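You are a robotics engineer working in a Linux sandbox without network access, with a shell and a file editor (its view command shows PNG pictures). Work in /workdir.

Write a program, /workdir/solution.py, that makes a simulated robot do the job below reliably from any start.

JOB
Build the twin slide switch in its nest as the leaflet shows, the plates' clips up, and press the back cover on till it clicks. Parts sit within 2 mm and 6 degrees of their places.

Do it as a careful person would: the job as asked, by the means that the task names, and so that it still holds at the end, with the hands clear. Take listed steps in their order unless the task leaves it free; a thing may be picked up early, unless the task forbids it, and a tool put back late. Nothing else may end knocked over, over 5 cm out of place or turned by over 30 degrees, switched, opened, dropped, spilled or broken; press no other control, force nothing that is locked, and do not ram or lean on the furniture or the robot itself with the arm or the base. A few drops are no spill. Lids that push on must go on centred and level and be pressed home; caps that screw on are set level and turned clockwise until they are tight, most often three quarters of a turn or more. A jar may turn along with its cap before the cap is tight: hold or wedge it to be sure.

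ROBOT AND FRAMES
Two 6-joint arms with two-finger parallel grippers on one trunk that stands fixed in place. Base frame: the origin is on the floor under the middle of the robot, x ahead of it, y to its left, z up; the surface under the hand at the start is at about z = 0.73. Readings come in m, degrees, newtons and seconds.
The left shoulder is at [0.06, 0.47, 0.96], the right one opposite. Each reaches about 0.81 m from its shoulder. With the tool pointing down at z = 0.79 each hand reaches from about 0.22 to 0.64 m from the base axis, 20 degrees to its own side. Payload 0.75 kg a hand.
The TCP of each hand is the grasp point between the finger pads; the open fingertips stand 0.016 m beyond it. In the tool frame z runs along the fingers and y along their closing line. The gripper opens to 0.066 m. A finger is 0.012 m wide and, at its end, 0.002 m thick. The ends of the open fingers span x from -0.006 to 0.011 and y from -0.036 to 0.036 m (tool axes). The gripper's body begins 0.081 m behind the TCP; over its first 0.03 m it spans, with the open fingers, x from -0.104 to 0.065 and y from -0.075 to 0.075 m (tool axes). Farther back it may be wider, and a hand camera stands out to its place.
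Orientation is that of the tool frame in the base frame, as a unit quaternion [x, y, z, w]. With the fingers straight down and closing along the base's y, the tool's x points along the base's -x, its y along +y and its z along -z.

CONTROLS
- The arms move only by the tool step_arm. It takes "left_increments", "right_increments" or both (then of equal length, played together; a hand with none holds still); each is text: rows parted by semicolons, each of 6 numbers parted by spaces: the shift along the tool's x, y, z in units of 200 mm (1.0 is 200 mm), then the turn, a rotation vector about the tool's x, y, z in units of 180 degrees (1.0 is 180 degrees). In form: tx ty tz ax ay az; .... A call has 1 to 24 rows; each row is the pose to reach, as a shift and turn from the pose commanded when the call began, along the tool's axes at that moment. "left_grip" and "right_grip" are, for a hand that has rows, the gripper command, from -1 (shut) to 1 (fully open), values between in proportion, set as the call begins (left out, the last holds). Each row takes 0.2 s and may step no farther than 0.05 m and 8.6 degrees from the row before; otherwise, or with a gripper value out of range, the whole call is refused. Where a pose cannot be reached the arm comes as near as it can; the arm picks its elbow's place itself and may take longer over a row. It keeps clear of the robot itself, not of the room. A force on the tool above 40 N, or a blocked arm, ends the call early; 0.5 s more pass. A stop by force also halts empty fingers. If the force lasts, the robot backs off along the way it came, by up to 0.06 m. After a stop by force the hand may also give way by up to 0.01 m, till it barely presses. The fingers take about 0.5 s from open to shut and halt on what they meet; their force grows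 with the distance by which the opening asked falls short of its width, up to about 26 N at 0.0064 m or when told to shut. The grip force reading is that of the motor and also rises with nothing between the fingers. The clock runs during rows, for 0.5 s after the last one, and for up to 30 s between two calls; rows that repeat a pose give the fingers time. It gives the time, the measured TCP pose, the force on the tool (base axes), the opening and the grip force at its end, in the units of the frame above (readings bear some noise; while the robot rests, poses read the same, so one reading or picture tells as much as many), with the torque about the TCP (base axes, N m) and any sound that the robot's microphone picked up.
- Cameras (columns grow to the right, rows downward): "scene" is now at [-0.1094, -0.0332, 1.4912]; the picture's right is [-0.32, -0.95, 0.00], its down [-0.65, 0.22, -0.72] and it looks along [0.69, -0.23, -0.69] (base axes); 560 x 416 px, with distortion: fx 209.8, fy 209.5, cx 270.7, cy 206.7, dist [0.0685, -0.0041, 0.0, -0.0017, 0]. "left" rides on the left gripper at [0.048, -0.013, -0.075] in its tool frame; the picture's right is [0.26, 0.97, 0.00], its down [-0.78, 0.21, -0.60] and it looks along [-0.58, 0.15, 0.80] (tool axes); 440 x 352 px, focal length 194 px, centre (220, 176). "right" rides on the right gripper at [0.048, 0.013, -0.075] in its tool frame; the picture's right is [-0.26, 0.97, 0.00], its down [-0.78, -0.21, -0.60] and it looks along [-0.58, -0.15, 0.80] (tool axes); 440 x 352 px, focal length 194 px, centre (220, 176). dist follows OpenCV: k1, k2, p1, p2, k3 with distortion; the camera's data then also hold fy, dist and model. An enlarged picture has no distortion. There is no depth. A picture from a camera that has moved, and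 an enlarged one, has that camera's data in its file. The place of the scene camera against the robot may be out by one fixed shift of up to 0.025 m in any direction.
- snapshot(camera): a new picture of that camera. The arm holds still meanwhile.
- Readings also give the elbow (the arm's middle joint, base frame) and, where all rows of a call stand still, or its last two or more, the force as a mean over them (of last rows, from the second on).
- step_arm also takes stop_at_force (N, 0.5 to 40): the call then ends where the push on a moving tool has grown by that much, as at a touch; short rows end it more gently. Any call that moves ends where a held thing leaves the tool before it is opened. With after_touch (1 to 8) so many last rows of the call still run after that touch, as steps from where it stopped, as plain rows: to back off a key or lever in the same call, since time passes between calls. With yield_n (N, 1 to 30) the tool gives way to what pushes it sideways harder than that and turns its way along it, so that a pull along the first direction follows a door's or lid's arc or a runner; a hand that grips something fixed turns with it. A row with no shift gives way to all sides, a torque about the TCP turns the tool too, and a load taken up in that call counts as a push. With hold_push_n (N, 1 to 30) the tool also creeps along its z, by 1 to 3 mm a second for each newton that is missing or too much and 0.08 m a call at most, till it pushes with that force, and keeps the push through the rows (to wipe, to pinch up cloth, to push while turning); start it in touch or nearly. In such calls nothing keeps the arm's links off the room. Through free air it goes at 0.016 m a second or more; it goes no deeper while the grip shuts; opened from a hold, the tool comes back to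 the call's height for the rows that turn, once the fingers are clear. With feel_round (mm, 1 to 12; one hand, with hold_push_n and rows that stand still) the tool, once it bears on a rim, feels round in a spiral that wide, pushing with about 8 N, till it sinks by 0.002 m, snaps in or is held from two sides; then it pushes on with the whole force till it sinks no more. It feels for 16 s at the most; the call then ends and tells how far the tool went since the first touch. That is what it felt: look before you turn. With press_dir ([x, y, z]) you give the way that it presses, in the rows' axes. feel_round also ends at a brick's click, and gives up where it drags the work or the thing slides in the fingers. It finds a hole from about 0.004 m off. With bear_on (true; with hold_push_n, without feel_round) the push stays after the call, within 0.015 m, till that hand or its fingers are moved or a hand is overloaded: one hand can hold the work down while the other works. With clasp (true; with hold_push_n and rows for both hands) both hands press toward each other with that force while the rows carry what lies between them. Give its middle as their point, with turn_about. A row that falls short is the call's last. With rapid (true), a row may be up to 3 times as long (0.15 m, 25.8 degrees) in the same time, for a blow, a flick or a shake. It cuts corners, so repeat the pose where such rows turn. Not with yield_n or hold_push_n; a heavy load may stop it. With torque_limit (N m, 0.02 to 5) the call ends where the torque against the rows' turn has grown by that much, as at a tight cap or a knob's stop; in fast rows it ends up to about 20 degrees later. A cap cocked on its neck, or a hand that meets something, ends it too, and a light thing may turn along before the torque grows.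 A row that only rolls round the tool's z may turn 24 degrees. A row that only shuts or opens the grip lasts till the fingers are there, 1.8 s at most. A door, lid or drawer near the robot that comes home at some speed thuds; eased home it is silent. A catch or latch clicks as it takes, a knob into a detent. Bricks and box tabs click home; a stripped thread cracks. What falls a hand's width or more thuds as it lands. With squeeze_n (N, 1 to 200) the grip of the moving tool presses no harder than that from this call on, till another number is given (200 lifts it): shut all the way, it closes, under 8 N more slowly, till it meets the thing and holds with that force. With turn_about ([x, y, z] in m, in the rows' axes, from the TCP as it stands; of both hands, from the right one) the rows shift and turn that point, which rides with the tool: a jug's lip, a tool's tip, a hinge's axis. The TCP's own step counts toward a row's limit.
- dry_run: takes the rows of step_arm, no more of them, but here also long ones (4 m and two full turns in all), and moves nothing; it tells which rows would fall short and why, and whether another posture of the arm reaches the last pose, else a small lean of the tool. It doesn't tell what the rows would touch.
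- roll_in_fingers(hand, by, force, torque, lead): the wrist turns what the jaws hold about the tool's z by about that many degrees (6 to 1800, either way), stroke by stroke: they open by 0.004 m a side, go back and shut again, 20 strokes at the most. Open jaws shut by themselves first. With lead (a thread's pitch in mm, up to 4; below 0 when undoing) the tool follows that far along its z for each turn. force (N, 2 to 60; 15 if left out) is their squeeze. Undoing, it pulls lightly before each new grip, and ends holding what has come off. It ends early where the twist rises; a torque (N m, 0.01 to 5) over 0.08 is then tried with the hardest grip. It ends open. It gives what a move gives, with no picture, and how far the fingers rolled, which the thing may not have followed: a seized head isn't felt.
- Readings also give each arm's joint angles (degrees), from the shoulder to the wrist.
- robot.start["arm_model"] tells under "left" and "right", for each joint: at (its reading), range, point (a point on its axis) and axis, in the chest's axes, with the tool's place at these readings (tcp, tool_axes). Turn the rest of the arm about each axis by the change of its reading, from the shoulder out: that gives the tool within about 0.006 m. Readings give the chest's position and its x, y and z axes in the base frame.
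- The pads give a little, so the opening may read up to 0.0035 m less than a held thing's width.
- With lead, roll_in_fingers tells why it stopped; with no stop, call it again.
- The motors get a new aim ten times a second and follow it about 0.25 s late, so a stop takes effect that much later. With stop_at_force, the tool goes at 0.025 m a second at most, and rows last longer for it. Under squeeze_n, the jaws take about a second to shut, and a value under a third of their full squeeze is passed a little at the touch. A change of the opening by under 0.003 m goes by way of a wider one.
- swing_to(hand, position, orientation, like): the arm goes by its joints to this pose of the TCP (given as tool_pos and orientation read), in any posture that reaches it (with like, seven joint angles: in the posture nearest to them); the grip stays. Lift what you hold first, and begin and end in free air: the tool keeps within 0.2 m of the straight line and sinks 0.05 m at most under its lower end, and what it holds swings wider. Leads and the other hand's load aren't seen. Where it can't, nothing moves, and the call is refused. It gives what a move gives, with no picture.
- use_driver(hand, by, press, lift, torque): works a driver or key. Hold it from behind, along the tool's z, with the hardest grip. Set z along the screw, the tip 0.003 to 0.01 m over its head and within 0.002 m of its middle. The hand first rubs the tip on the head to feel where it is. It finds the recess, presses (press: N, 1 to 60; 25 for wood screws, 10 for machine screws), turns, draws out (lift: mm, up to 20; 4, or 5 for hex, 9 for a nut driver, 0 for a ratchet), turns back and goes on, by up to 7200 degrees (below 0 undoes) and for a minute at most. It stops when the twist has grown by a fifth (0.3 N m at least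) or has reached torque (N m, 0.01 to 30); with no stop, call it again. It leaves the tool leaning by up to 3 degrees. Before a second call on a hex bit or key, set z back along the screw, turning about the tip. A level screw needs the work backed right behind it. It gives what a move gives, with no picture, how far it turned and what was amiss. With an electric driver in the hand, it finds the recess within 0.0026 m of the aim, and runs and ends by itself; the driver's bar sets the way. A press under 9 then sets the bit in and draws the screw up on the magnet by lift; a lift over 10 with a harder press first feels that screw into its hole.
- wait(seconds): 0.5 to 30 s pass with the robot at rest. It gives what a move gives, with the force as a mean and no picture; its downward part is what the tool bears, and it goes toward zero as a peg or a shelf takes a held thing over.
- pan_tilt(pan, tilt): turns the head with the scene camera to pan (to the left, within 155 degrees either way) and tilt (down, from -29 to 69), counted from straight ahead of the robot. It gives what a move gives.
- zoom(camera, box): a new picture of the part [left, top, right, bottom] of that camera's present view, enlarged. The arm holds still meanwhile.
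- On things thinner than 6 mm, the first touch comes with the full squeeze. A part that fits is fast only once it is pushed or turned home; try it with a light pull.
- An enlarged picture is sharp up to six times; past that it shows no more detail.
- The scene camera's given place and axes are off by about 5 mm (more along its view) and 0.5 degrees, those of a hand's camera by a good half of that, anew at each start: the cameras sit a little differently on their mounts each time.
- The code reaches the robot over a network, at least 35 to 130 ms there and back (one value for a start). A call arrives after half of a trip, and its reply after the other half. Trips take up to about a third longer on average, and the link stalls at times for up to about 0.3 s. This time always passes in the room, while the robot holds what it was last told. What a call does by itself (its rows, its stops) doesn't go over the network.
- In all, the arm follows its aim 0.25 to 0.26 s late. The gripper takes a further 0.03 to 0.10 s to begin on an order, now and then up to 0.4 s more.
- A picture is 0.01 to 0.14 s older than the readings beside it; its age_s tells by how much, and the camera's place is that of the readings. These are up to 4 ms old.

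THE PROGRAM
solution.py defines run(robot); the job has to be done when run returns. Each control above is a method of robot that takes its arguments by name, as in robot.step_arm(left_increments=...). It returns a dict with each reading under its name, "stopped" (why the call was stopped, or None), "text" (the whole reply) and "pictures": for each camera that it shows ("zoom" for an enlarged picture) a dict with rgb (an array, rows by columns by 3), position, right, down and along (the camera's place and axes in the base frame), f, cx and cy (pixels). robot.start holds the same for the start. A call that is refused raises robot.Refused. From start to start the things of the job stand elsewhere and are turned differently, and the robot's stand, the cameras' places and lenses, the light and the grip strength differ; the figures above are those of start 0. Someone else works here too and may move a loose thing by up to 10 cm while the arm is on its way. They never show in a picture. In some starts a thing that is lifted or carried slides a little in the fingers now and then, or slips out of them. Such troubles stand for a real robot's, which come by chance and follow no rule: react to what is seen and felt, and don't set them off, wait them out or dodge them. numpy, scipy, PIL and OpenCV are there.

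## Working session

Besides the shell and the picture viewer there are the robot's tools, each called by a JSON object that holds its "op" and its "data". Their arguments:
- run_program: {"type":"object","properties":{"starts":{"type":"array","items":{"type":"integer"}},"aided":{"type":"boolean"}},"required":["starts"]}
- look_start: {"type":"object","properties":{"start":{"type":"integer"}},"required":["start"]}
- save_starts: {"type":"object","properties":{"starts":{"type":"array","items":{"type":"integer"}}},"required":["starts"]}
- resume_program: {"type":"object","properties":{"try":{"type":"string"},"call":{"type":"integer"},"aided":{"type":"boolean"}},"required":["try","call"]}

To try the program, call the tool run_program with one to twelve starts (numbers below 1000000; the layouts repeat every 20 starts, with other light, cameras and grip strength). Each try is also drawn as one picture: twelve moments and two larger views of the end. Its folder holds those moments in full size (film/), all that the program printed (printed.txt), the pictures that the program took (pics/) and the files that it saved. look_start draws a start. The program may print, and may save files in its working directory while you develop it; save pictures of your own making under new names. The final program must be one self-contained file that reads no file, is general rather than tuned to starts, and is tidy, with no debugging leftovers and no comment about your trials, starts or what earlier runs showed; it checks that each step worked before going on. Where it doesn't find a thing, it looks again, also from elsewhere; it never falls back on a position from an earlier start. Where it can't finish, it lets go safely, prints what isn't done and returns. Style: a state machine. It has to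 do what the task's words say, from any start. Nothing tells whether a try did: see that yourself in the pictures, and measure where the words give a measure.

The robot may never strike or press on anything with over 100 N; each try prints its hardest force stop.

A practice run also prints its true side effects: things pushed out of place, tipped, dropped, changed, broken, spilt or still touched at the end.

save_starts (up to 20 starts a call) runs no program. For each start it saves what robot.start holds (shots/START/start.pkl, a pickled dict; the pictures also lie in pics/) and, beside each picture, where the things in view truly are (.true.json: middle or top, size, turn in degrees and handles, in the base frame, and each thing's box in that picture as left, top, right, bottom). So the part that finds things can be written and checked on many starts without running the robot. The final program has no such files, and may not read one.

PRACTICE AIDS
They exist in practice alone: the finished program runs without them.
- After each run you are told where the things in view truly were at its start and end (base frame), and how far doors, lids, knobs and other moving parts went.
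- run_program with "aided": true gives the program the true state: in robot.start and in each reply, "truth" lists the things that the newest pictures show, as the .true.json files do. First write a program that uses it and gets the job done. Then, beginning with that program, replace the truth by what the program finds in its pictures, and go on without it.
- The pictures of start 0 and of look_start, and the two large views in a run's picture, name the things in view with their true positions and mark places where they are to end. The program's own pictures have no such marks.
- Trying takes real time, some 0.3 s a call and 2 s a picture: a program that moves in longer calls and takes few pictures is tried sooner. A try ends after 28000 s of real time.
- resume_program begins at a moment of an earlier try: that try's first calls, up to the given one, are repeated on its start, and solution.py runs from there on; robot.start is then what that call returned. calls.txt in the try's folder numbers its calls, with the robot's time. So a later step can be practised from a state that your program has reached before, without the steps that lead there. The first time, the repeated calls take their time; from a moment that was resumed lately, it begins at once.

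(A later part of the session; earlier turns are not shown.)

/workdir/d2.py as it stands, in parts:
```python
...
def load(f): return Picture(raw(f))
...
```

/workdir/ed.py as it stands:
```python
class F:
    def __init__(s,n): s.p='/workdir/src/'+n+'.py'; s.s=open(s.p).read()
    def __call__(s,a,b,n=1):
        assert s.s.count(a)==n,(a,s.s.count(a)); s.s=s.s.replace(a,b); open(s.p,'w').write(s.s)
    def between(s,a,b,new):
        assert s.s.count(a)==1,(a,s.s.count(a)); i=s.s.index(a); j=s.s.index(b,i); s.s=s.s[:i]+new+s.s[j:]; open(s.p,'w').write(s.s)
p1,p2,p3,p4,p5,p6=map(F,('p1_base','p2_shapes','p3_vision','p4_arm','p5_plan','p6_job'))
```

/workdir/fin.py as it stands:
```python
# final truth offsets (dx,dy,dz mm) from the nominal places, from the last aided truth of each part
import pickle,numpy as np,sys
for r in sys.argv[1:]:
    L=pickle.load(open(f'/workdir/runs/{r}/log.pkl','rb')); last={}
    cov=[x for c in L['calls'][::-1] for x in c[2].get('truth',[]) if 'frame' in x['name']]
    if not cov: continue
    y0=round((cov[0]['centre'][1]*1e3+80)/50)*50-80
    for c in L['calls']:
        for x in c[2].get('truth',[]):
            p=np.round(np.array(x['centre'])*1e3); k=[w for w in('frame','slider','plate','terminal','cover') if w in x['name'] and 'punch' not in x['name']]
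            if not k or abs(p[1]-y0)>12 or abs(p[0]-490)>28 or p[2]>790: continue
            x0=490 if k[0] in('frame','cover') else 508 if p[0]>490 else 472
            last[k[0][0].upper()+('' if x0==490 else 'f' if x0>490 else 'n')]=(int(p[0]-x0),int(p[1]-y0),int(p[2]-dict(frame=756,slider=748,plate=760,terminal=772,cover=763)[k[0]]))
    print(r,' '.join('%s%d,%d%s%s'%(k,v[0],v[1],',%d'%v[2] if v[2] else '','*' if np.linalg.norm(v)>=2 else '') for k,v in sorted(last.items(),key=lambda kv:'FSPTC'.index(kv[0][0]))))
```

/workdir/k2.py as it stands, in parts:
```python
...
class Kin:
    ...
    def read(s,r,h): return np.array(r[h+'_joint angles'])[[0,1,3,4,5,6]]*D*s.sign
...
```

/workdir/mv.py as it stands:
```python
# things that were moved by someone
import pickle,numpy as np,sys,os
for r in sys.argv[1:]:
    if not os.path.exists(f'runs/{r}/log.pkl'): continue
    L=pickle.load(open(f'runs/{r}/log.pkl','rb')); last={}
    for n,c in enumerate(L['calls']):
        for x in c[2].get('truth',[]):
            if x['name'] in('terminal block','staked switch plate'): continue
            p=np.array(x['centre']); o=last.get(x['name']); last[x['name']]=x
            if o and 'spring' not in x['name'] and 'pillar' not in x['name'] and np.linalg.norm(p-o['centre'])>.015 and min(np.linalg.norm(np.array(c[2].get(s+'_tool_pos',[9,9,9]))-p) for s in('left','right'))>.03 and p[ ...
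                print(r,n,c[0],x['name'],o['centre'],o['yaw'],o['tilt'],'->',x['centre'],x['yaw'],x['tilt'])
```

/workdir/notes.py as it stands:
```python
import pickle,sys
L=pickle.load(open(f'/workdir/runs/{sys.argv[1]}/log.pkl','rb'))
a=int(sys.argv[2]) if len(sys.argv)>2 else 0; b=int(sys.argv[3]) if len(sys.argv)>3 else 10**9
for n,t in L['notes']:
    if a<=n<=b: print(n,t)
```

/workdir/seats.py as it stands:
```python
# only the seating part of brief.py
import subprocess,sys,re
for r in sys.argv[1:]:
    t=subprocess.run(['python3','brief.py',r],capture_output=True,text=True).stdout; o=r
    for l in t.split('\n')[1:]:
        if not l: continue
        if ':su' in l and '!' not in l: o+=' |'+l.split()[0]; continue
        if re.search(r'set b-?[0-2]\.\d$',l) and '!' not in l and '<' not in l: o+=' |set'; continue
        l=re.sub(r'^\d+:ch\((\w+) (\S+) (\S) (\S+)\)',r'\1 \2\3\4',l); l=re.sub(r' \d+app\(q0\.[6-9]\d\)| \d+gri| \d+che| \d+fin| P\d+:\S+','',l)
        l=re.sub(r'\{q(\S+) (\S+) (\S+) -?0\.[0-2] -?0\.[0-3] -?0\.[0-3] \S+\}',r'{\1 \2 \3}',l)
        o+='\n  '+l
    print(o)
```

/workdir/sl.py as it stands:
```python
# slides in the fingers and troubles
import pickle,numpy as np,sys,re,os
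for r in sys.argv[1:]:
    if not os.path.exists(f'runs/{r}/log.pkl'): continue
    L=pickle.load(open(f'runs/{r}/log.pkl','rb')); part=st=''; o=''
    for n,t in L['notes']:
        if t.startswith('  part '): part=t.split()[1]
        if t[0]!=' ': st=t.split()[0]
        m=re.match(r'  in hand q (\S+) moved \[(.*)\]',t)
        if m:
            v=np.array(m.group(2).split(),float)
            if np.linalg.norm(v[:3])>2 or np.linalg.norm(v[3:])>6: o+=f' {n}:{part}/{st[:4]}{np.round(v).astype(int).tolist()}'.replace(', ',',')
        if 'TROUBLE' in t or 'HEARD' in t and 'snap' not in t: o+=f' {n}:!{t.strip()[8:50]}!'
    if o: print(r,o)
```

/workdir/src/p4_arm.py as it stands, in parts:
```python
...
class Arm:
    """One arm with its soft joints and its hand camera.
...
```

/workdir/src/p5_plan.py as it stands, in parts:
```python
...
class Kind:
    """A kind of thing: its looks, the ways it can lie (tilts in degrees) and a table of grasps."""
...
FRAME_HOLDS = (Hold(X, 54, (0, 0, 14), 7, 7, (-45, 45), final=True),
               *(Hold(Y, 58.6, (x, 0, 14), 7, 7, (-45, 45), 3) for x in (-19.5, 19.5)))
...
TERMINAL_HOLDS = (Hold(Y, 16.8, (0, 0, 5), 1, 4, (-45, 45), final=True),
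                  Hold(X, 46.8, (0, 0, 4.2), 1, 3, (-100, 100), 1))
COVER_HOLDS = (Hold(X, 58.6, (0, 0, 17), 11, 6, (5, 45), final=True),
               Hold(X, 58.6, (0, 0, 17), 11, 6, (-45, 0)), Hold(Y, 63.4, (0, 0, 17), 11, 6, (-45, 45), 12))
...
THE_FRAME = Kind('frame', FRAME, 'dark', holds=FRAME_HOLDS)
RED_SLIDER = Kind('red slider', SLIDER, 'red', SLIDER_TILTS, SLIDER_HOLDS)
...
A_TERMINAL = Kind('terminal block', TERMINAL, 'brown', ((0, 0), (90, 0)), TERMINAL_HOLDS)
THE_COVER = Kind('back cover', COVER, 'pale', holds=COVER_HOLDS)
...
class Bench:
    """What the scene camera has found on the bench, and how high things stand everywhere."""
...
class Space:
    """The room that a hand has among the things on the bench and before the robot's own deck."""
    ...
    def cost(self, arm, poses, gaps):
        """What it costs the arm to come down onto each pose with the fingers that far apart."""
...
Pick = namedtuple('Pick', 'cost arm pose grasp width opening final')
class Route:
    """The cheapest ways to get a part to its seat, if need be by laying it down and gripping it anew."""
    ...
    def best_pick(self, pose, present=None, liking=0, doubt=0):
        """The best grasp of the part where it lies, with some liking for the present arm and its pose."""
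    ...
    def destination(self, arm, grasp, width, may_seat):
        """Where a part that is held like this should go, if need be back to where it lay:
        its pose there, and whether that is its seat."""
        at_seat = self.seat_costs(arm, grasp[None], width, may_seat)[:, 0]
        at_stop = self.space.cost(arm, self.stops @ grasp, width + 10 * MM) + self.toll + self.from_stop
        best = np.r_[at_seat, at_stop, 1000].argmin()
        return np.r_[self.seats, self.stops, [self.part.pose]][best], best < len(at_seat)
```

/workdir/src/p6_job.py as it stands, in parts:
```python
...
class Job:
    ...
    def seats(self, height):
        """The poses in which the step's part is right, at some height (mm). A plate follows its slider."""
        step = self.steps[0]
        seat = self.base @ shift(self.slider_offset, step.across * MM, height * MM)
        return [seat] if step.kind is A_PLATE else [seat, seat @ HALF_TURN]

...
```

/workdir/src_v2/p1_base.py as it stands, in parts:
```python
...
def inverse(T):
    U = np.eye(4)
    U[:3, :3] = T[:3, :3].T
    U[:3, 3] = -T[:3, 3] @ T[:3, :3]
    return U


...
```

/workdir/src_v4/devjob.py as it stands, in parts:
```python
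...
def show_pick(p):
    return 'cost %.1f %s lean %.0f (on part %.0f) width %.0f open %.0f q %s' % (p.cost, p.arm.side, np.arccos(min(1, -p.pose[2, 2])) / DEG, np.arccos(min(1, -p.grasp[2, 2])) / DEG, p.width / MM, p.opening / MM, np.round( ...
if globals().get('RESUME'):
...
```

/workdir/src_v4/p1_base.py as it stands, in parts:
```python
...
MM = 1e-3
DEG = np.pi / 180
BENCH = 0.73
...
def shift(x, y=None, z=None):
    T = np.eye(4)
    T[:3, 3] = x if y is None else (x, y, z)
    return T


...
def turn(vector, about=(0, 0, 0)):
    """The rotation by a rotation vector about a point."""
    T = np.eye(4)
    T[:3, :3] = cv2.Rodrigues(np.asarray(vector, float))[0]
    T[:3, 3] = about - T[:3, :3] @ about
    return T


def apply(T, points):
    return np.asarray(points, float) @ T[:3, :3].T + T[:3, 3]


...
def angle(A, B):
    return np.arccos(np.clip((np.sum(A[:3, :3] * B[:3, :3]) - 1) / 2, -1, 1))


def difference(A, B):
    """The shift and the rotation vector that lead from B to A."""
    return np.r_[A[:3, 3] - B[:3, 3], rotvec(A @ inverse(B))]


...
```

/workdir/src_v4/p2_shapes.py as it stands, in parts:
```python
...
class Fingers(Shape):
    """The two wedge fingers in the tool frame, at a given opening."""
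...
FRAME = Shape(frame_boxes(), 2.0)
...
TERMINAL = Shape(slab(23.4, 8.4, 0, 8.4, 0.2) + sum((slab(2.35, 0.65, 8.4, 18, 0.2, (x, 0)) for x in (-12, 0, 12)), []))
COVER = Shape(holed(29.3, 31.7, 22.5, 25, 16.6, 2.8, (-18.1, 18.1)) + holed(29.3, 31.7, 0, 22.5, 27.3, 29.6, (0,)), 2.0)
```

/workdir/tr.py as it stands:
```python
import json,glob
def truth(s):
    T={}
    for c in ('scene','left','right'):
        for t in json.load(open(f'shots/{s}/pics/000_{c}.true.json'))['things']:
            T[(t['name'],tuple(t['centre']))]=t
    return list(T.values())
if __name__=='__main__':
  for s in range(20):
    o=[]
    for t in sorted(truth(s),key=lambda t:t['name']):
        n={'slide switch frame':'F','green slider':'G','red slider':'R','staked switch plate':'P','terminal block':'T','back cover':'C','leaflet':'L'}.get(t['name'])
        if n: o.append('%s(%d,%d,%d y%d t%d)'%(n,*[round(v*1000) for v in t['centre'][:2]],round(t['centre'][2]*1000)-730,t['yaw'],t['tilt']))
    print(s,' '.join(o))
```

```bash
cd /workdir; export OMP_NUM_THREADS=1 OPENBLAS_NUM_THREADS=1; R=$(ls runs | grep ^031); python3 fin.py $R; python3 sl.py $R | cut -c1-300; python3 mv.py $R; python3 seats.py $R | grep -E "plate" | grep " w" | sed -E 's/ [0-9]+a / /; s/@[-0-9.]+//g' | cut -c1-160; python3 notes.py 031_start15516 | awk '$1>=285' | grep -E "found|located|part |pick |TROUBLE" | cut -c1-200 | head -12; python3 cover_map.py
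```

```text
031_start11102 F0,1 Sf0,1 Sn-1,1 Pf0,1 Pn0,1 Tf0,0 Tn0,0 C0,1
031_start12207 F1,0 Sf1,-1 Sn0,0 Pf0,0 Pn1,0 Tf0,0 Tn1,0 C1,0
031_start13311 F1,0 Sf0,0 Sn1,0 Pf1,0 Pn1,0 Tf0,0 Tn1,0 C1,0
031_start14412 F1,0 Sf0,1 Sn0,0 Pf0,1 Pn1,0 Tf0,0 Tn1,1 C1,0
031_start15516 F0,0 Sf0,1 Sn0,0,1 Pf0,1 Pn0,0 Tf1,1
031_start16617 F0,0 Sf1,-1 Sn1,1 Pf0,-1 Pn1,0 Tf0,0 Tn1,0 C0,0
031_start17709 F0,0 Sf0,-1 Sn0,0 Pf0,-1 Pn1,0 Tf0,0 Tn1,0 C0,0
031_start18805 F0,0 Sf0,-1 Sn0,0 Pf0,0 Pn1,-1 Tf0,-1 Tn1,0 C0,0
031_start16617  56:frame/ALIG[0,0,6,0,2,0]
031_start17709  141:frame/SET_[-1,0,9,0,2,0] 507:back/LIFT[2,0,6,0,0,0]
031_start18805  113:red/SET_[-1,0,3,-1,-3,0]
  plate 5.6R30 F1.7 w-0.9 o-1.9 o-0.5 o-0.6 o-0.6 o-0.3 184{0.63 -0.4 -0.8} |set
  plate 0.5L15 F0.1 w0.1 o0.2 248{0.85 -0.1 0.1}
  plate 5.7L30 F0.4 w0.8 o1.8 o0.5 o0.5 o0.3 176{0.80 0.6 -0.3} |set
  plate 6.0R30 F0.4 w-1.5 o-1.1 o0.9 o-0.3 249{0.80 -0.1 0.1} |set
  plate 1.3L10 F0.8 w1.5 o1.7 o0.7 o-0.3 174{0.73 0.3 0.7} |set
  plate 0.0L0 F-0.1 w0.4 o0.2 237{0.77 0.1 -0.4}
  plate 7.2R10 F1.9 w-0.5 o-0.5 o0.7 o-0.2 206{0.85 -0.6 -0.4} |set
  plate 0.1R0 F3.1 w0.5 o0.5 o-0.4 o0.1 272{0.88 0.5 0.4}
  plate 0.7R10 F2.9 w-0.7 o-1.4 o-0.6 o-0.0 205{0.73 0.7 -0.0} |set
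  plate 0.1R0 F0.9 w0.3 o0.2 270{0.83 -0.0 -0.2}
  plate 1.6L20 F-0.6 w0.3 o0.3 210{0.80 0.3 0.1}
  plate 2.2R25 F0.6 w-1.0 o-1.7 o-1.3 o-0.5 o-0.4 253{0.87 -0.3 -0.3}
  plate 1.8L15 F0.4 w-0.7 o-1.0 o0.1 351{0.84 0.7 0.5} |set
  plate 0.2L5 F1.1 w-0.9 o-0.7 o-0.3 421{0.74 0.3 0.3}
  plate 2.4L25 F0.9 w0.1 o-0.0 257{0.77 -0.4 -0.8}
  plate 2.3R25 F2.4 w-0.9 o-1.7 o-0.5 o-0.3 299{0.84 0.6 0.2}
287     near 0.81 far 0.83 apart 0.05 [ 0.06  0.04 -0.16  0.22  0.41  0.29]
293     near 0.82 far 0.83 apart 0.10 [ 0.15  0.06 -0.54 -0.27 -0.07  0.05]
304     near 0.77 far 0.92 apart 0.15 [ 0.17 -0.08  1.67 -0.12 -0.24  0.03]
304   part terminal block pick cost 8.8 left lean 35 (on part 35) width 17 open 29 q [ -34.   66.   48.  -33.   41. -126.]
310   located q 0.15 [616.5  32.4 738.4] yaw 109 tilt 90 options 0.06/0.13 0.15/0.15
317   found nes[499 -70 739] rac[ 504 -195  737] hol[504 164 738] fra[499 -70 756] red[517 -68 748] gre[481 -70 748] swi[517 -70 760] swi[481 -70 760] ter[518 -68 772] bac[ 309 -408  743] ter[633   1 
317   part terminal block pick cost 75.1 right lean 45 (on part 45) width 47 open 59 q [ 41.  68.  44. -22.  26.  39.]
321   located q 0.78 [630.2  -1.8 739.5] yaw 112 tilt 0 options 0.74/0.81 0.78/0.78
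321   pick cost inf left lean 45 (on part 45) width 17 open 29 q [ -33.   80.   24.  -39.   42. -127.]
321   part terminal block pick cost 74.4 right lean 45 (on part 45) width 47 open 59 q [ 41.  66.  47. -17.  23.  32.]
324   located q 0.75 [630.6  -1.1 739.3] yaw 112 tilt 0 options 0.72/0.79 0.75/0.75
324   pick cost inf left lean 45 (on part 45) width 17 open 29 q [ -33.   80.   24.  -39.   42. -127.]
frame (worst cost over headings / number of headings with none); y=0,.1,...,.55
0.24    3/      3/      3/      3/      3/      4/      4/      4/      4/  
0.26    3/      3/      3/      3/      3/      3/      3/      3/      3/  
0.28    3/      3/      3/      3/      3/      3/      3/      3/      3/  
0.30    0/      0/      0/      0/      0/      1/      1/      1/      1/  
0.34    0/      0/      0/      0/      0/      0/      0/      0/      0/  
0.50    1/      0/      0/      0/      0/      0/      0/      0/      0/  
0.58   12/1     4/      1/      0/      0/      0/      0/      0/      0/  
0.62   17/4     5/      3/      1/      0/      0/      0/      0/      0/  
0.66    0/12   17/1     4/      3/      3/      3/      3/      3/      3/  
back cover (worst cost over headings / number of headings with none); y=0,.1,...,.55
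0.24   13/     13/     13/     13/     13/     13/     13/     13/     13/  
0.26   12/     12/     12/     12/     12/     12/     12/     12/     12/  
0.28    6/      6/      6/      6/      6/      7/      7/      7/      6/  
0.30    0/      0/      0/      0/      0/      1/      1/      1/      1/  
0.34    0/      0/      0/      0/      0/      0/      0/      0/      0/  
0.50    1/      0/      0/      0/      0/      0/      0/      0/      0/  
0.58    8/2    13/      1/      0/      0/      0/      0/      0/      0/  
0.62    0/12   14/      9/      1/      0/      0/      0/      0/      0/  
0.66    0/12   21/2    14/     13/      7/      7/      7/      7/      7/  
red slider (worst cost over headings / number of headings with none); y=0,.1,...,.55
0.24    2/      2/      2/      2/      2/      2/      2/      2/      2/  
0.26    1/      1/      1/      1/      1/      1/      1/      1/      1/  
0.28    1/      1/      1/      1/      1/      1/      1/      1/      1/  
0.30    0/      0/      0/      0/      0/      1/      1/      1/      1/  
0.34    0/      0/      0/      0/      0/      0/      0/      0/      0/  
0.50    1/      0/      0/      0/      0/      0/      0/      0/      0/  
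0.58   11/      2/      1/      0/      0/      0/      0/      0/      0/  
0.62   17/6     3/      2/      1/      0/      0/      0/      0/      0/  
0.66    0/12    9/2     3/      2/      2/      1/      1/      1/      1/  
terminal block (worst cost over headings / number of headings with none); y=0,.1,...,.55
0.24    2/      2/      2/      2/      2/      2/      2/      2/      2/  
0.26    1/      1/      1/      1/      1/      1/      1/      1/      1/  
0.28    1/      1/      1/      1/      1/      1/      1/      1/      1/  
0.30    0/      0/      0/      0/      0/      1/      1/      1/      1/  
0.34    0/      0/      0/      0/      0/      0/      0/      0/      0/  
0.50    1/      0/      0/      0/      0/      0/      0/      0/      0/  
0.58    8/2     2/      1/      0/      0/      0/      0/      0/      0/  
0.62    0/12    3/      2/      1/      0/      0/      0/      0/      0/  
0.66    0/12   14/2     2/      2/      2/      1/      1/      1/      1/  
```

```bash
cd /workdir; export OMP_NUM_THREADS=1 OPENBLAS_NUM_THREADS=1; cp -r src src_v5; cat > a_.py <<'E'
from d2 import *
import d2,io,zlib
def thaw(blob):
    class U(pickle.Unpickler):
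        def persistent_load(s,k): return (lambda *a: None) if k=='Pick' else eval(k,vars(d2),{'robot':None})
    return U(io.BytesIO(zlib.decompress(blob))).load()
L=pickle.load(open('runs/031_start18805/log.pkl','rb')); J=thaw([s for s in L['states'] if s[1]=='orient'][0][2])
B=Bench(None); sp=Space(B); rng=np.random.default_rng(0)
K={'frame':THE_FRAME,'slider':RED_SLIDER,'terminal':A_TERMINAL,'cover':THE_COVER}
wide={'frame':Kind('f',FRAME,'d',holds=[h._replace(leans=(-60,60)) for h in FRAME_HOLDS]),'slider':RED_SLIDER,
 'terminal':Kind('t',TERMINAL,'d',holds=[h._replace(leans=(-60,60)) for h in TERMINAL_HOLDS]),'cover':Kind('c',COVER,'d',holds=[h._replace(leans=(-60,60)) for h in COVER_HOLDS])}
def ok(kind,pose,twists,slants=(0,-7,7)):
    for tw in twists:
        allow=kind.widths/np.cos(tw*DEG)+.012*abs(np.tan(tw*DEG))+.002<=.066
        for arm in J.arms:
            for slant in slants:
                P=turn(tw*DEG*Z,pose[:3,3])@pose@kind.grasps@turn(slant*DEG*X,Fingers.TIP)@shift(-0.06*abs(slant)*MM*Z)
                if np.isfinite(sp.cost(arm,P,np.minimum(kind.widths+6*MM,.066))[allow]).any(): return True
    return False
n=0; bad=np.zeros(4); where=[]
for lay in range(20):
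    for t in truth(lay):
        k=[k for k in K if k in t['name']]
        if not k: continue
        for _ in range(24):
            a=rng.uniform(0,6.283); p=np.array(t['centre'][:2])+rng.uniform(.05,.1)*np.array([np.cos(a),np.sin(a)]); n+=1
            if .27<p[0]<.55: continue
            pose=shift(np.r_[p,BENCH])@turn((t['yaw']+rng.normal(0,8))*DEG*Z)@K[k[0]].rests[0]
            if ok(K[k[0]],pose,[0]): continue
            r=[False,ok(wide[k[0]],pose,[0]),ok(K[k[0]],pose,[12,-12,24,-24,36,-36]),ok(wide[k[0]],pose,[0,12,-12,24,-24,36,-36])]
            bad+=~np.array(r)
            if not r[3]: where.append((k[0][0],int(p[0]*1e3),int(p[1]*1e3)))
print(n,'unreachable %: now, wide leans, twists, both',bad/n*100); print(where)
E
time python3 a_.py
```

```text
2880 unreachable %: now, wide leans, twists, both [1.77 1.63 0.97 0.97]
[('c', 217, -113), ('c', 205, -65), ('s', 630, -4), ('f', 221, -42), ('c', 224, -204), ('f', 191, 85), ('f', 182, 161), ('f', 163, 151), ('f', 196, 84), ('s', 643, -12), ('s', 637, -3), ('c', 212, 47), ('c', 222, 38), ('c', 229, -1), ('t', 697, -115), ('t', 713, -102), ('t', 658, -46), ('c', 210, -404), ('c', 212, -352), ('s', 715, 132), ('t', 210, 72), ('t', 209, 15), ('f', 195, 84), ('t', 639, -13), ('t', 645, 0), ('c', 226, -453), ('t', 692, 105), ('t', 657, 50)]
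real	0m6.813s
user	0m6.630s
sys	0m0.116s
```

```bash
cd /workdir; export OMP_NUM_THREADS=1 OPENBLAS_NUM_THREADS=1; cat > c_.py <<'E'
from ed import *
p5.between('    def best_pick(self','    def destination(self','''    def best_pick(self, pose, present=None, liking=0, doubt=0):
        """The best grasp of the part where it lies, with some liking for the present arm and its pose."""
        kind, picks = self.kind, []
        level = np.abs((pose @ kind.grasps)[:, 2, 1]) < 0.26
        for (arm, onward), (slant, twist, toll) in product(zip(self.arms, self.onward), self.SKEWS):
            swivel = turn(twist * DEG * Z, apply(pose, kind.shape.centre))
            poses = swivel @ pose @ kind.grasps @ turn(slant * DEG * X, Fingers.TIP) @ shift(-0.06 * abs(slant) * MM * Z)
            change = np.minimum([angle(T, arm.pose) / (20 * DEG) for T in poses], 1.5) if arm is present else 2
            allowed = level & (kind.widths < (20 * MM if twist else Arm.OPEN))
            extra = np.where(allowed, kind.costs + onward + toll + liking * change + doubt, np.inf)
            shut = self.space.cost(arm, poses, kind.widths + 4 * MM)
            for room in (12, 6):
                openings = np.minimum(kind.widths + (room + abs(twist) / 2) * MM, Arm.OPEN)
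                costs = np.maximum(self.space.cost(arm, poses, openings), shut) + extra + 0.15 * (12 - room)
                k = costs.argmin()
                picks.append(Pick(costs[k], arm, poses[k], kind.grasps[k], kind.widths[k], openings[k], kind.finals[k], twist))
        return min(picks, key=lambda pick: pick.cost)

''')
p5("'cost arm pose grasp width opening final'","'cost arm pose grasp width opening final twist'")
p5('''    REGRASP = 4.0
''','''    REGRASP = 4.0
    # How far a grasp may be slanted, or twisted so that the jaws swivel the part (degrees), and at what cost.
    SKEWS = ((0, 0, 0), (-7, 0, 6), (7, 0, 6), (0, -15, 25), (0, 15, 25), (0, -30, 35), (0, 30, 35))
''')
p6('''        miss = difference(inverse(arm.pose) @ part.pose @ pinch, nominal @ pinch) * (1, 0, 1, 0.7, 1, 0.2)
''','''        part.pose = turn(pick.twist * DEG * Z, part.centre) @ part.pose
        miss = difference(inverse(arm.pose) @ part.pose @ pinch, nominal @ pinch) * (1, 0, 1, 0.7, 1, 0.2)
''')
E
python3 c_.py; sed -i "s/return 'cost %.1f %s lean/return ('TWIST%d ' % p.twist if p.twist else '') + 'cost %.1f %s lean/" src/devjob.py; ./build.sh dev; cat > thaw.py <<'E'
from d2 import *
import d2,io,zlib
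def thaw(blob):
    class U(pickle.Unpickler):
        def persistent_load(s,k): return (lambda *a: None) if k=='Pick' else eval(k,vars(d2),{'robot':None})
    return U(io.BytesIO(zlib.decompress(blob))).load()
def job_at(run,n,name=None):
    L=pickle.load(open(f'runs/{run}/log.pkl','rb')); return thaw([s for s in L['states'] if s[0]>=n and name in(None,s[1])][0][2])
exec(open('src/devjob.py').read().split('def show_pose')[1].join(['def show_pose','']).split("if globals().get('RESUME')")[0])
E
cat > a_.py <<'E'
from thaw import *
J=job_at('031_start15516',321,'choose'); part=[t for t in J.bench.loose if t.kind is A_TERMINAL][0]
t=time.time(); R=Route(J.bench,J.arms,part,J.seats(33)); print(time.time()-t); p=R.best_pick(part.pose,J.arm,1); print(time.time()-t,show_pick(p))
E
python3 a_.py; sed -n 8,16p brief.py | cut -c1-220
```

```text
 1697 11491 91559 solution.py
    t=re.sub(r' +',' ',t).replace('[ ','[').replace(' ]',']')
    if re.match(r'[A-Z_]+ t=',t):
        s=t.split()[0].lower()
        if s in('choose','survey'): o+='\n%d:%s'%(n,s[:2])
        elif s in('align','insert'): o+=' %d%s'%(n,s[0]) if s=='align' else ''
        elif s in('lift','release','centre','carry','inspect','prepare','orient'): pass
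        else: o+=' %d%s'%(n,s[:3])
    elif t.startswith(' part'): o+='(%s %s)'%(t.split(' pick')[0][6:].replace('switch ','').replace(' slider','').replace(' block','').replace('back ',''),' '.join(t.split('cost ')[1].split()[:4]).replace(' lean','').rep
    elif t.startswith(' FELT bench'): o+=' b'+t.split()[-1]Traceback (most recent call last):
  File "/workdir/a_.py", line 2, in <module>
    J=job_at('031_start15516',321,'choose'); part=[t for t in J.bench.loose if t.kind is A_TERMINAL][0]
  File "/workdir/thaw.py", line 8, in job_at
    L=pickle.load(open(f'runs/{run}/log.pkl','rb')); return thaw([s for s in L['states'] if s[0]>=n and name in(None,s[1])][0][2])
                                                            ~~~~^^^^^^^^^^^^^^^^^^^^^^^^^^^^^^^^^^^^^^^^^^^^^^^^^^^^^^^^^^^^^^^^^^
  File "/workdir/thaw.py", line 6, in thaw
    return U(io.BytesIO(zlib.decompress(blob))).load()
           ~~~~~~~~~~~~~~~~~~~~~~~~~~~~~~~~~~~~~~~~~^^
_pickle.UnpicklingError: NEWOBJ class argument must be a type, not function
```

```bash
cd /workdir && ls && wc -l src/* solution.py && cat build.sh
```

```text
__pycache__
a_.py
an1.py
an10.py
an11.py
an12.py
an13.py
an14.py
an15.py
an16.py
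an17.py
an18.py
an19.py
an2.py
an20.py
an21.py
an22.py
an23.py
an24.py
an3.py
an4.py
an5.py
an6.py
an7.py
an8.py
an9.py
b_.py
big.py
body.py
brief.py
build.sh
c_.py
ch.py
cmp.py
cover_map.py
crop.py
d2.py
dev.py
dims.py
ed.py
ev.py
fake.py
fin.py
fit1.py
fit2.py
k2.py
kin.py
lib0.py
mont.py
multi.py
mv.py
notes.py
pics
runs
seats.py
shots
show.py
sl.py
slides.py
solution.py
src
src_v1
src_v2
src_v3
src_v4
src_v5
start0
t1.py
t_loc.py
t_nudge.py
t_route.py
t_sc.py
t_survey.py
t_sv.py
thaw.py
tl.py
tr.py
tt.py
vis.py
    57 src/devhook.py
    33 src/devjob.py
    84 src/p1_base.py
   142 src/p2_shapes.py
   272 src/p3_vision.py
   271 src/p4_arm.py
   366 src/p5_plan.py
   472 src/p6_job.py
  1697 solution.py
  3394 total
#!/bin/bash
# ./build.sh final | dev [EXTRA] | test FILE | resume RUN CALL [EXTRA [STATE]]
cd /workdir
case $1 in
 final) cat src/p[1-9]*.py | grep -v '#DBG$' > solution.py;;
 dev) cat src/p[1-9]*.py $2 src/devhook.py src/devjob.py > solution.py;;
 test) cat src/p[1-9]*.py $2 src/devhook.py src/devjob.py > solution.py;;
 resume) python3 - $2 $3 $5 > /tmp/resume.py <<'P'
import pickle,sys,base64,json
from PIL import Image
L=pickle.load(open(f'runs/{sys.argv[1]}/log.pkl','rb'))
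n,name,blob=[s for s in L['states'] if s[0]==int(sys.argv[2])][0]
V=L.get('views')
print('\nRESUME =',repr((sys.argv[3] if len(sys.argv)>3 else name,base64.b64encode(blob).decode(),V)))
print('resuming',name,file=sys.stderr)
P
  cat src/p[1-9]*.py $4 /tmp/resume.py src/devhook.py src/devjob.py > solution.py;;
esac
python3 -m py_compile solution.py && wc solution.py
```

```bash
cd /workdir && cat src/p1_base.py src/p2_shapes.py
```

```text
"""Builds the twin slide switch in its nest: frame, sliders, plates, terminal blocks, cover.

The scene camera maps the bench. The hand cameras measure every part, its place in the fingers
and its seat by fitting edge models. A state machine (class Job) picks, seats and checks the parts.
"""
from collections import namedtuple
from contextlib import suppress
from itertools import product
from operator import attrgetter

import cv2
import numpy as np
from numpy.linalg import inv as inverse
from scipy.spatial.transform import Rotation

MM = 1e-3
DEG = np.pi / 180
BENCH = 0.73
X, Y, Z = np.eye(3)
UNITS = np.repeat([MM, DEG], 3)


# ---------------------------------------------------------------- poses (4 x 4 matrices)

def shift(x, y=None, z=None):
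    T = np.eye(4)
    T[:3, 3] = x if y is None else (x, y, z)
    return T


def above(pose, height):
    return shift(height * Z) @ pose


def turn(vector, about=(0, 0, 0)):
    """The rotation by a rotation vector about a point."""
    T = np.eye(4)
    T[:3, :3] = cv2.Rodrigues(np.asarray(vector, float))[0]
    T[:3, 3] = about - T[:3, :3] @ about
    return T


def apply(T, points):
    return np.asarray(points, float) @ T[:3, :3].T + T[:3, 3]


def rotvec(T):
    return Rotation.from_matrix(T[:3, :3]).as_rotvec()


def norm(v):
    return np.linalg.norm(v, axis=-1)


def angle(A, B):
    return np.arccos(np.clip((np.sum(A[:3, :3] * B[:3, :3]) - 1) / 2, -1, 1))


def difference(A, B):
    """The shift and the rotation vector that lead from B to A."""
    return np.r_[A[:3, 3] - B[:3, 3], rotvec(A @ inverse(B))]


def blend(A, B, share):
    """The pose that lies the given share of the way from A to B."""
    T = A @ turn(share * rotvec(inverse(A) @ B))
    T[:3, 3] += share * (B[:3, 3] - A[:3, 3])
    return T


def ramp(value, middle, width):
    return np.clip((value - middle) / width + 0.5, 0, 1)


HALF_TURN = turn(np.pi * Z)


def lies_flat(pose):
    return np.abs(pose[2, :3]).max() > 0.99


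def facing_away(pose):
    """Of the two poses of a symmetric thing, the one whose y points away from the robot."""
    return max((pose, pose @ HALF_TURN), key=lambda T: T[0, 1])


# ---------------------------------------------------------------- shapes of the things

class Shape:
    """A union of boxes (x0, x1, y0, y1, z0, z1, edge radius; mm) with points along its edges.
    Its face is the part of it that shows; polished sides only mirror the mat."""

    def __init__(self, boxes, spacing=1.5, face=None):
        boxes, self.face = np.array(boxes, float) * MM, face or self
        self.low, self.high = boxes[:, 0:6:2], boxes[:, 1:6:2]
        self.centre = (self.low.min(0) + self.high.max(0)) / 2
        self.radius = norm(self.high.max(0) - self.centre)
        self.corners = np.array([list(product(*zip(a, b))) for a, b in zip(self.low, self.high)])
        rows = []
        for low, high, radius in zip(self.low, self.high, boxes[:, 6]):
            for k, i, j in product(range(3), (-1, 1), (-1, 1)):
                along, u, v = np.roll(np.eye(3), -k, 0) * [[1], [i], [j]]
                count = int((high - low)[k] / (spacing * MM))
                for t in (np.arange(count) + 0.5) / max(count, 1) if count > 1 else ():
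                    point = (low + high) / 2 + (high - low) / 2 * (u + v + along * (2 * t - 1))
                    rows.append(np.r_[point, along, u, v, radius])
        rows = np.array(rows)
        point, u, v = rows[:, 0:3], rows[:, 6:9], rows[:, 9:12]
        across, beside_u, beside_v = (self.distance(point + 0.06 * MM * d) < 0 for d in (u + v, u - v, v - u))
        convex = ~(across | beside_u | beside_v)
        keep = convex | (across.astype(int) + beside_u + beside_v == 2)
        outward = np.where((across & beside_u)[:, None], -u, u) + np.where((across & beside_v)[:, None], -v, v)
        self.point, self.along, self.u, self.v = point[keep], rows[keep, 3:6], u[keep], v[keep]
        self.outward, self.convex, self.rounding = outward[keep], convex[keep], (rows[:, 12] * convex)[keep]

    def distance(self, points):
        """How far points lie outside the shape; negative inside."""
        gap = np.maximum(self.low - points[:, None], points[:, None] - self.high)
        return (norm(np.maximum(gap, 0)) + np.minimum(gap.max(2), 0)).min(1)

    def hides(self, points, eye, grow=0.0):
        """Which of the points the shape hides from an eye."""
        ray = (eye - points + 1e-12)[:, None]
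        a, b = (self.low - grow - points[:, None]) / ray, (self.high + grow - points[:, None]) / ray
        enter, leave = np.minimum(a, b).max(2), np.maximum(a, b).min(2)
        return ((leave > np.maximum(enter, 0)) & (enter < 1)).any(1)

    def edges(self, eye, every=1):
        """Points of the edges that an eye sees, their directions (the outside lies to the same hand of all)
        and how well they tend to show."""
        k = np.arange(0, len(self.point), every)
        k = k[~self.hides(self.point[k] + 0.05 * MM * self.outward[k], eye)]
        u, v, rounding = self.u[k], self.v[k], self.rounding[k]
        a, b = (np.sum((eye - self.point[k]) * side, 1) for side in (u, v))
        outline = (a * b < 0) & self.convex[k]
        normal = np.where(outline[:, None], u * np.abs(b)[:, None] + v * np.abs(a)[:, None], u + v)
        points = self.point[k] + rounding[:, None] * (normal / norm(normal)[:, None] - u - v)
        along = self.along[k] * np.sign(np.sum(np.cross(self.along[k], eye - points) * self.outward[k], 1) + 1e-12)[:, None]
        return points, along, np.where(outline, 1.0, np.where(rounding > 0, 0.15, 0.5))


class Fingers(Shape):
    """The two wedge fingers in the tool frame, at a given opening."""
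    TIP = np.array([3.1, 0, 16]) * MM
    HALF_WIDTH = 4.9 * MM

    def __init__(self, gap, length=40 * MM):
        def section(side, back):
            x0, x1 = -1.8 * MM - 0.367 * back, 8 * MM + 0.198 * back
            y0, y1 = side * (gap / 2 + 0.10 * back), side * (gap / 2 + 1.5 * MM + 0.45 * back)
            return np.array([(x, y, self.TIP[2] - back) for x, y in ((x0, y0), (x1, y0), (x1, y1), (x0, y1))])

        self.centre, self.face, self.planes, rows = self.TIP, self, [], []
        self.corners = np.array([np.r_[section(side, 0), section(side, 70 * MM)] for side in (-1, 1)])
        for side in (-1, 1):
            tip, root = section(side, 0), section(side, length)
            normals = side * np.cross(root - tip, np.roll(tip, -1, 0) - tip)
            normals = np.r_[normals / norm(normals)[:, None], [Z]]
            self.planes.append((normals, np.sum(normals * tip[[0, 1, 2, 3, 0]], 1)))
            for k in range(4):
                for end, other, count in ((root[k], normals[k - 1], 24), (tip[(k + 1) % 4], Z, 2 if k % 2 else 8)):
                    way = end - tip[k]
                    rows += [np.r_[tip[k] + way * (n + 0.5) / count, way / norm(way), normals[k], other]
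                             for n in range(count)]
        self.point, self.along, self.u, self.v = np.split(np.array(rows), 4, axis=1)
        self.outward, self.rounding = self.u + self.v, np.full(len(rows), 1e-6)
        self.convex = self.rounding > 0

    def hides(self, points, eye, grow=0.0):
        hidden = np.zeros(len(points), bool)
        for normals, offsets in self.planes:
            slope = (eye - points) @ normals.T + 1e-12
            t = (offsets + grow - points @ normals.T) / slope
            hidden |= np.where(slope > 0, t, 1).min(1) > np.where(slope < 0, t, 0).max(1)
        return hidden


class Marked(Shape):
    """A shape on whose top some rectangles (x0, x1, half width, z; mm) show."""

    def __init__(self, boxes, rectangles):
        super().__init__(boxes, 1.0)
        rows = []
        for x0, x1, y, z in rectangles:
            corners = np.array([(x0, -y, z), (x1, -y, z), (x1, y, z), (x0, y, z)])
            for corner, side in zip(corners, np.roll(corners, -1, 0) - corners):
                rows += [np.r_[(corner + side * t / norm(side)) * MM, side / norm(side)] for t in np.arange(1, norm(side) - 0.5)]
        self.marks = np.array(rows)

    def edges(self, eye, every=1):
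        points, along, weight = super().edges(eye, every)
        marks = self.marks[::every] if eye[2] > 0.3 * norm(eye) else self.marks[:0]
        return np.r_[points, marks[:, :3]], np.r_[along, marks[:, 3:]], np.r_[weight, np.full(len(marks), 0.7)]


def slab(x, y, z0, z1, radius=0.0, at=(0, 0)):
    return [(at[0] - x, at[0] + x, at[1] - y, at[1] + y, z0, z1, radius)]


def holed(x, y, z0, z1, hole_x, hole_y, hole_at):
    """A slab with rectangular holes in a row along y."""
    limits = [-y] + [c + side * hole_y for c in hole_at for side in (-1, 1)] + [y]
    return ([(-x, -hole_x, -y, y, z0, z1, 0), (hole_x, x, -y, y, z0, z1, 0)]
            + [(-hole_x, hole_x, a, b, z0, z1, 0) for a, b in zip(limits[::2], limits[1::2])])


def frame_boxes():
    boxes = holed(29.3, 31.7, 0, 3.65, 9, 5.35, (-18.05, 18.05))
    for side in (-1, 1):
        boxes += slab(1.4, 29.3, 3.65, 20.6, 0.8, (25.6 * side, 0))
        for y in (-28.1, -7.95, 7.95, 28.1):
            boxes += slab(5.95, 1.2, 3.65, 20.6, 0.8, (18.25 * side, y))
    return boxes


NEST_TOP = Shape(holed(50.05, 42.2, 18.7, 18.8, 30.3, 32.45, (0,)), 2.0)
NEST = Shape(slab(50.05, 42.2, 0, 3.3) + holed(50.05, 42.2, 3.3, 15.8, 15.3, 26.15, (0,))
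             + holed(50.05, 42.2, 15.8, 18.8, 30.3, 32.45, (0,)), 2.0, NEST_TOP)
RACK = Shape(slab(32, 54.3, 0, 6) + slab(16.9, 4.3, 6, 14, 0, (0, -24)) + slab(16.9, 4.3, 6, 14, 0, (0, 24)), 2.0)
HOLDER = Shape(holed(32.4, 55.8, 0, 16.85, 6, 6, (-24, 24)), 2.0)
FRAME = Shape(frame_boxes(), 2.0)
SLIDER = Shape(slab(4.9, 4.7, 0, 14, 0.6) + slab(21, 8.4, 14, 21.3, 0.5)
               + slab(1, 8.4, 21.3, 24.3, 0.8, (-20, 0)) + slab(1, 8.4, 21.3, 24.3, 0.8, (20, 0)))
PLATE = Marked(slab(18.6, 8.45, 0, 4.8, 0.8), [(-1.7, 17.4, 7, 4.8), (-1.05, 13.6, 4.7, 3.8)])
TERMINAL = Shape(slab(23.4, 8.4, 0, 8.4, 0.2) + sum((slab(2.35, 0.65, 8.4, 18, 0.2, (x, 0)) for x in (-12, 0, 12)), []))
COVER = Shape(holed(29.3, 31.7, 22.5, 25, 16.6, 2.8, (-18.1, 18.1)) + holed(29.3, 31.7, 0, 22.5, 27.3, 29.6, (0,)), 2.0)
```

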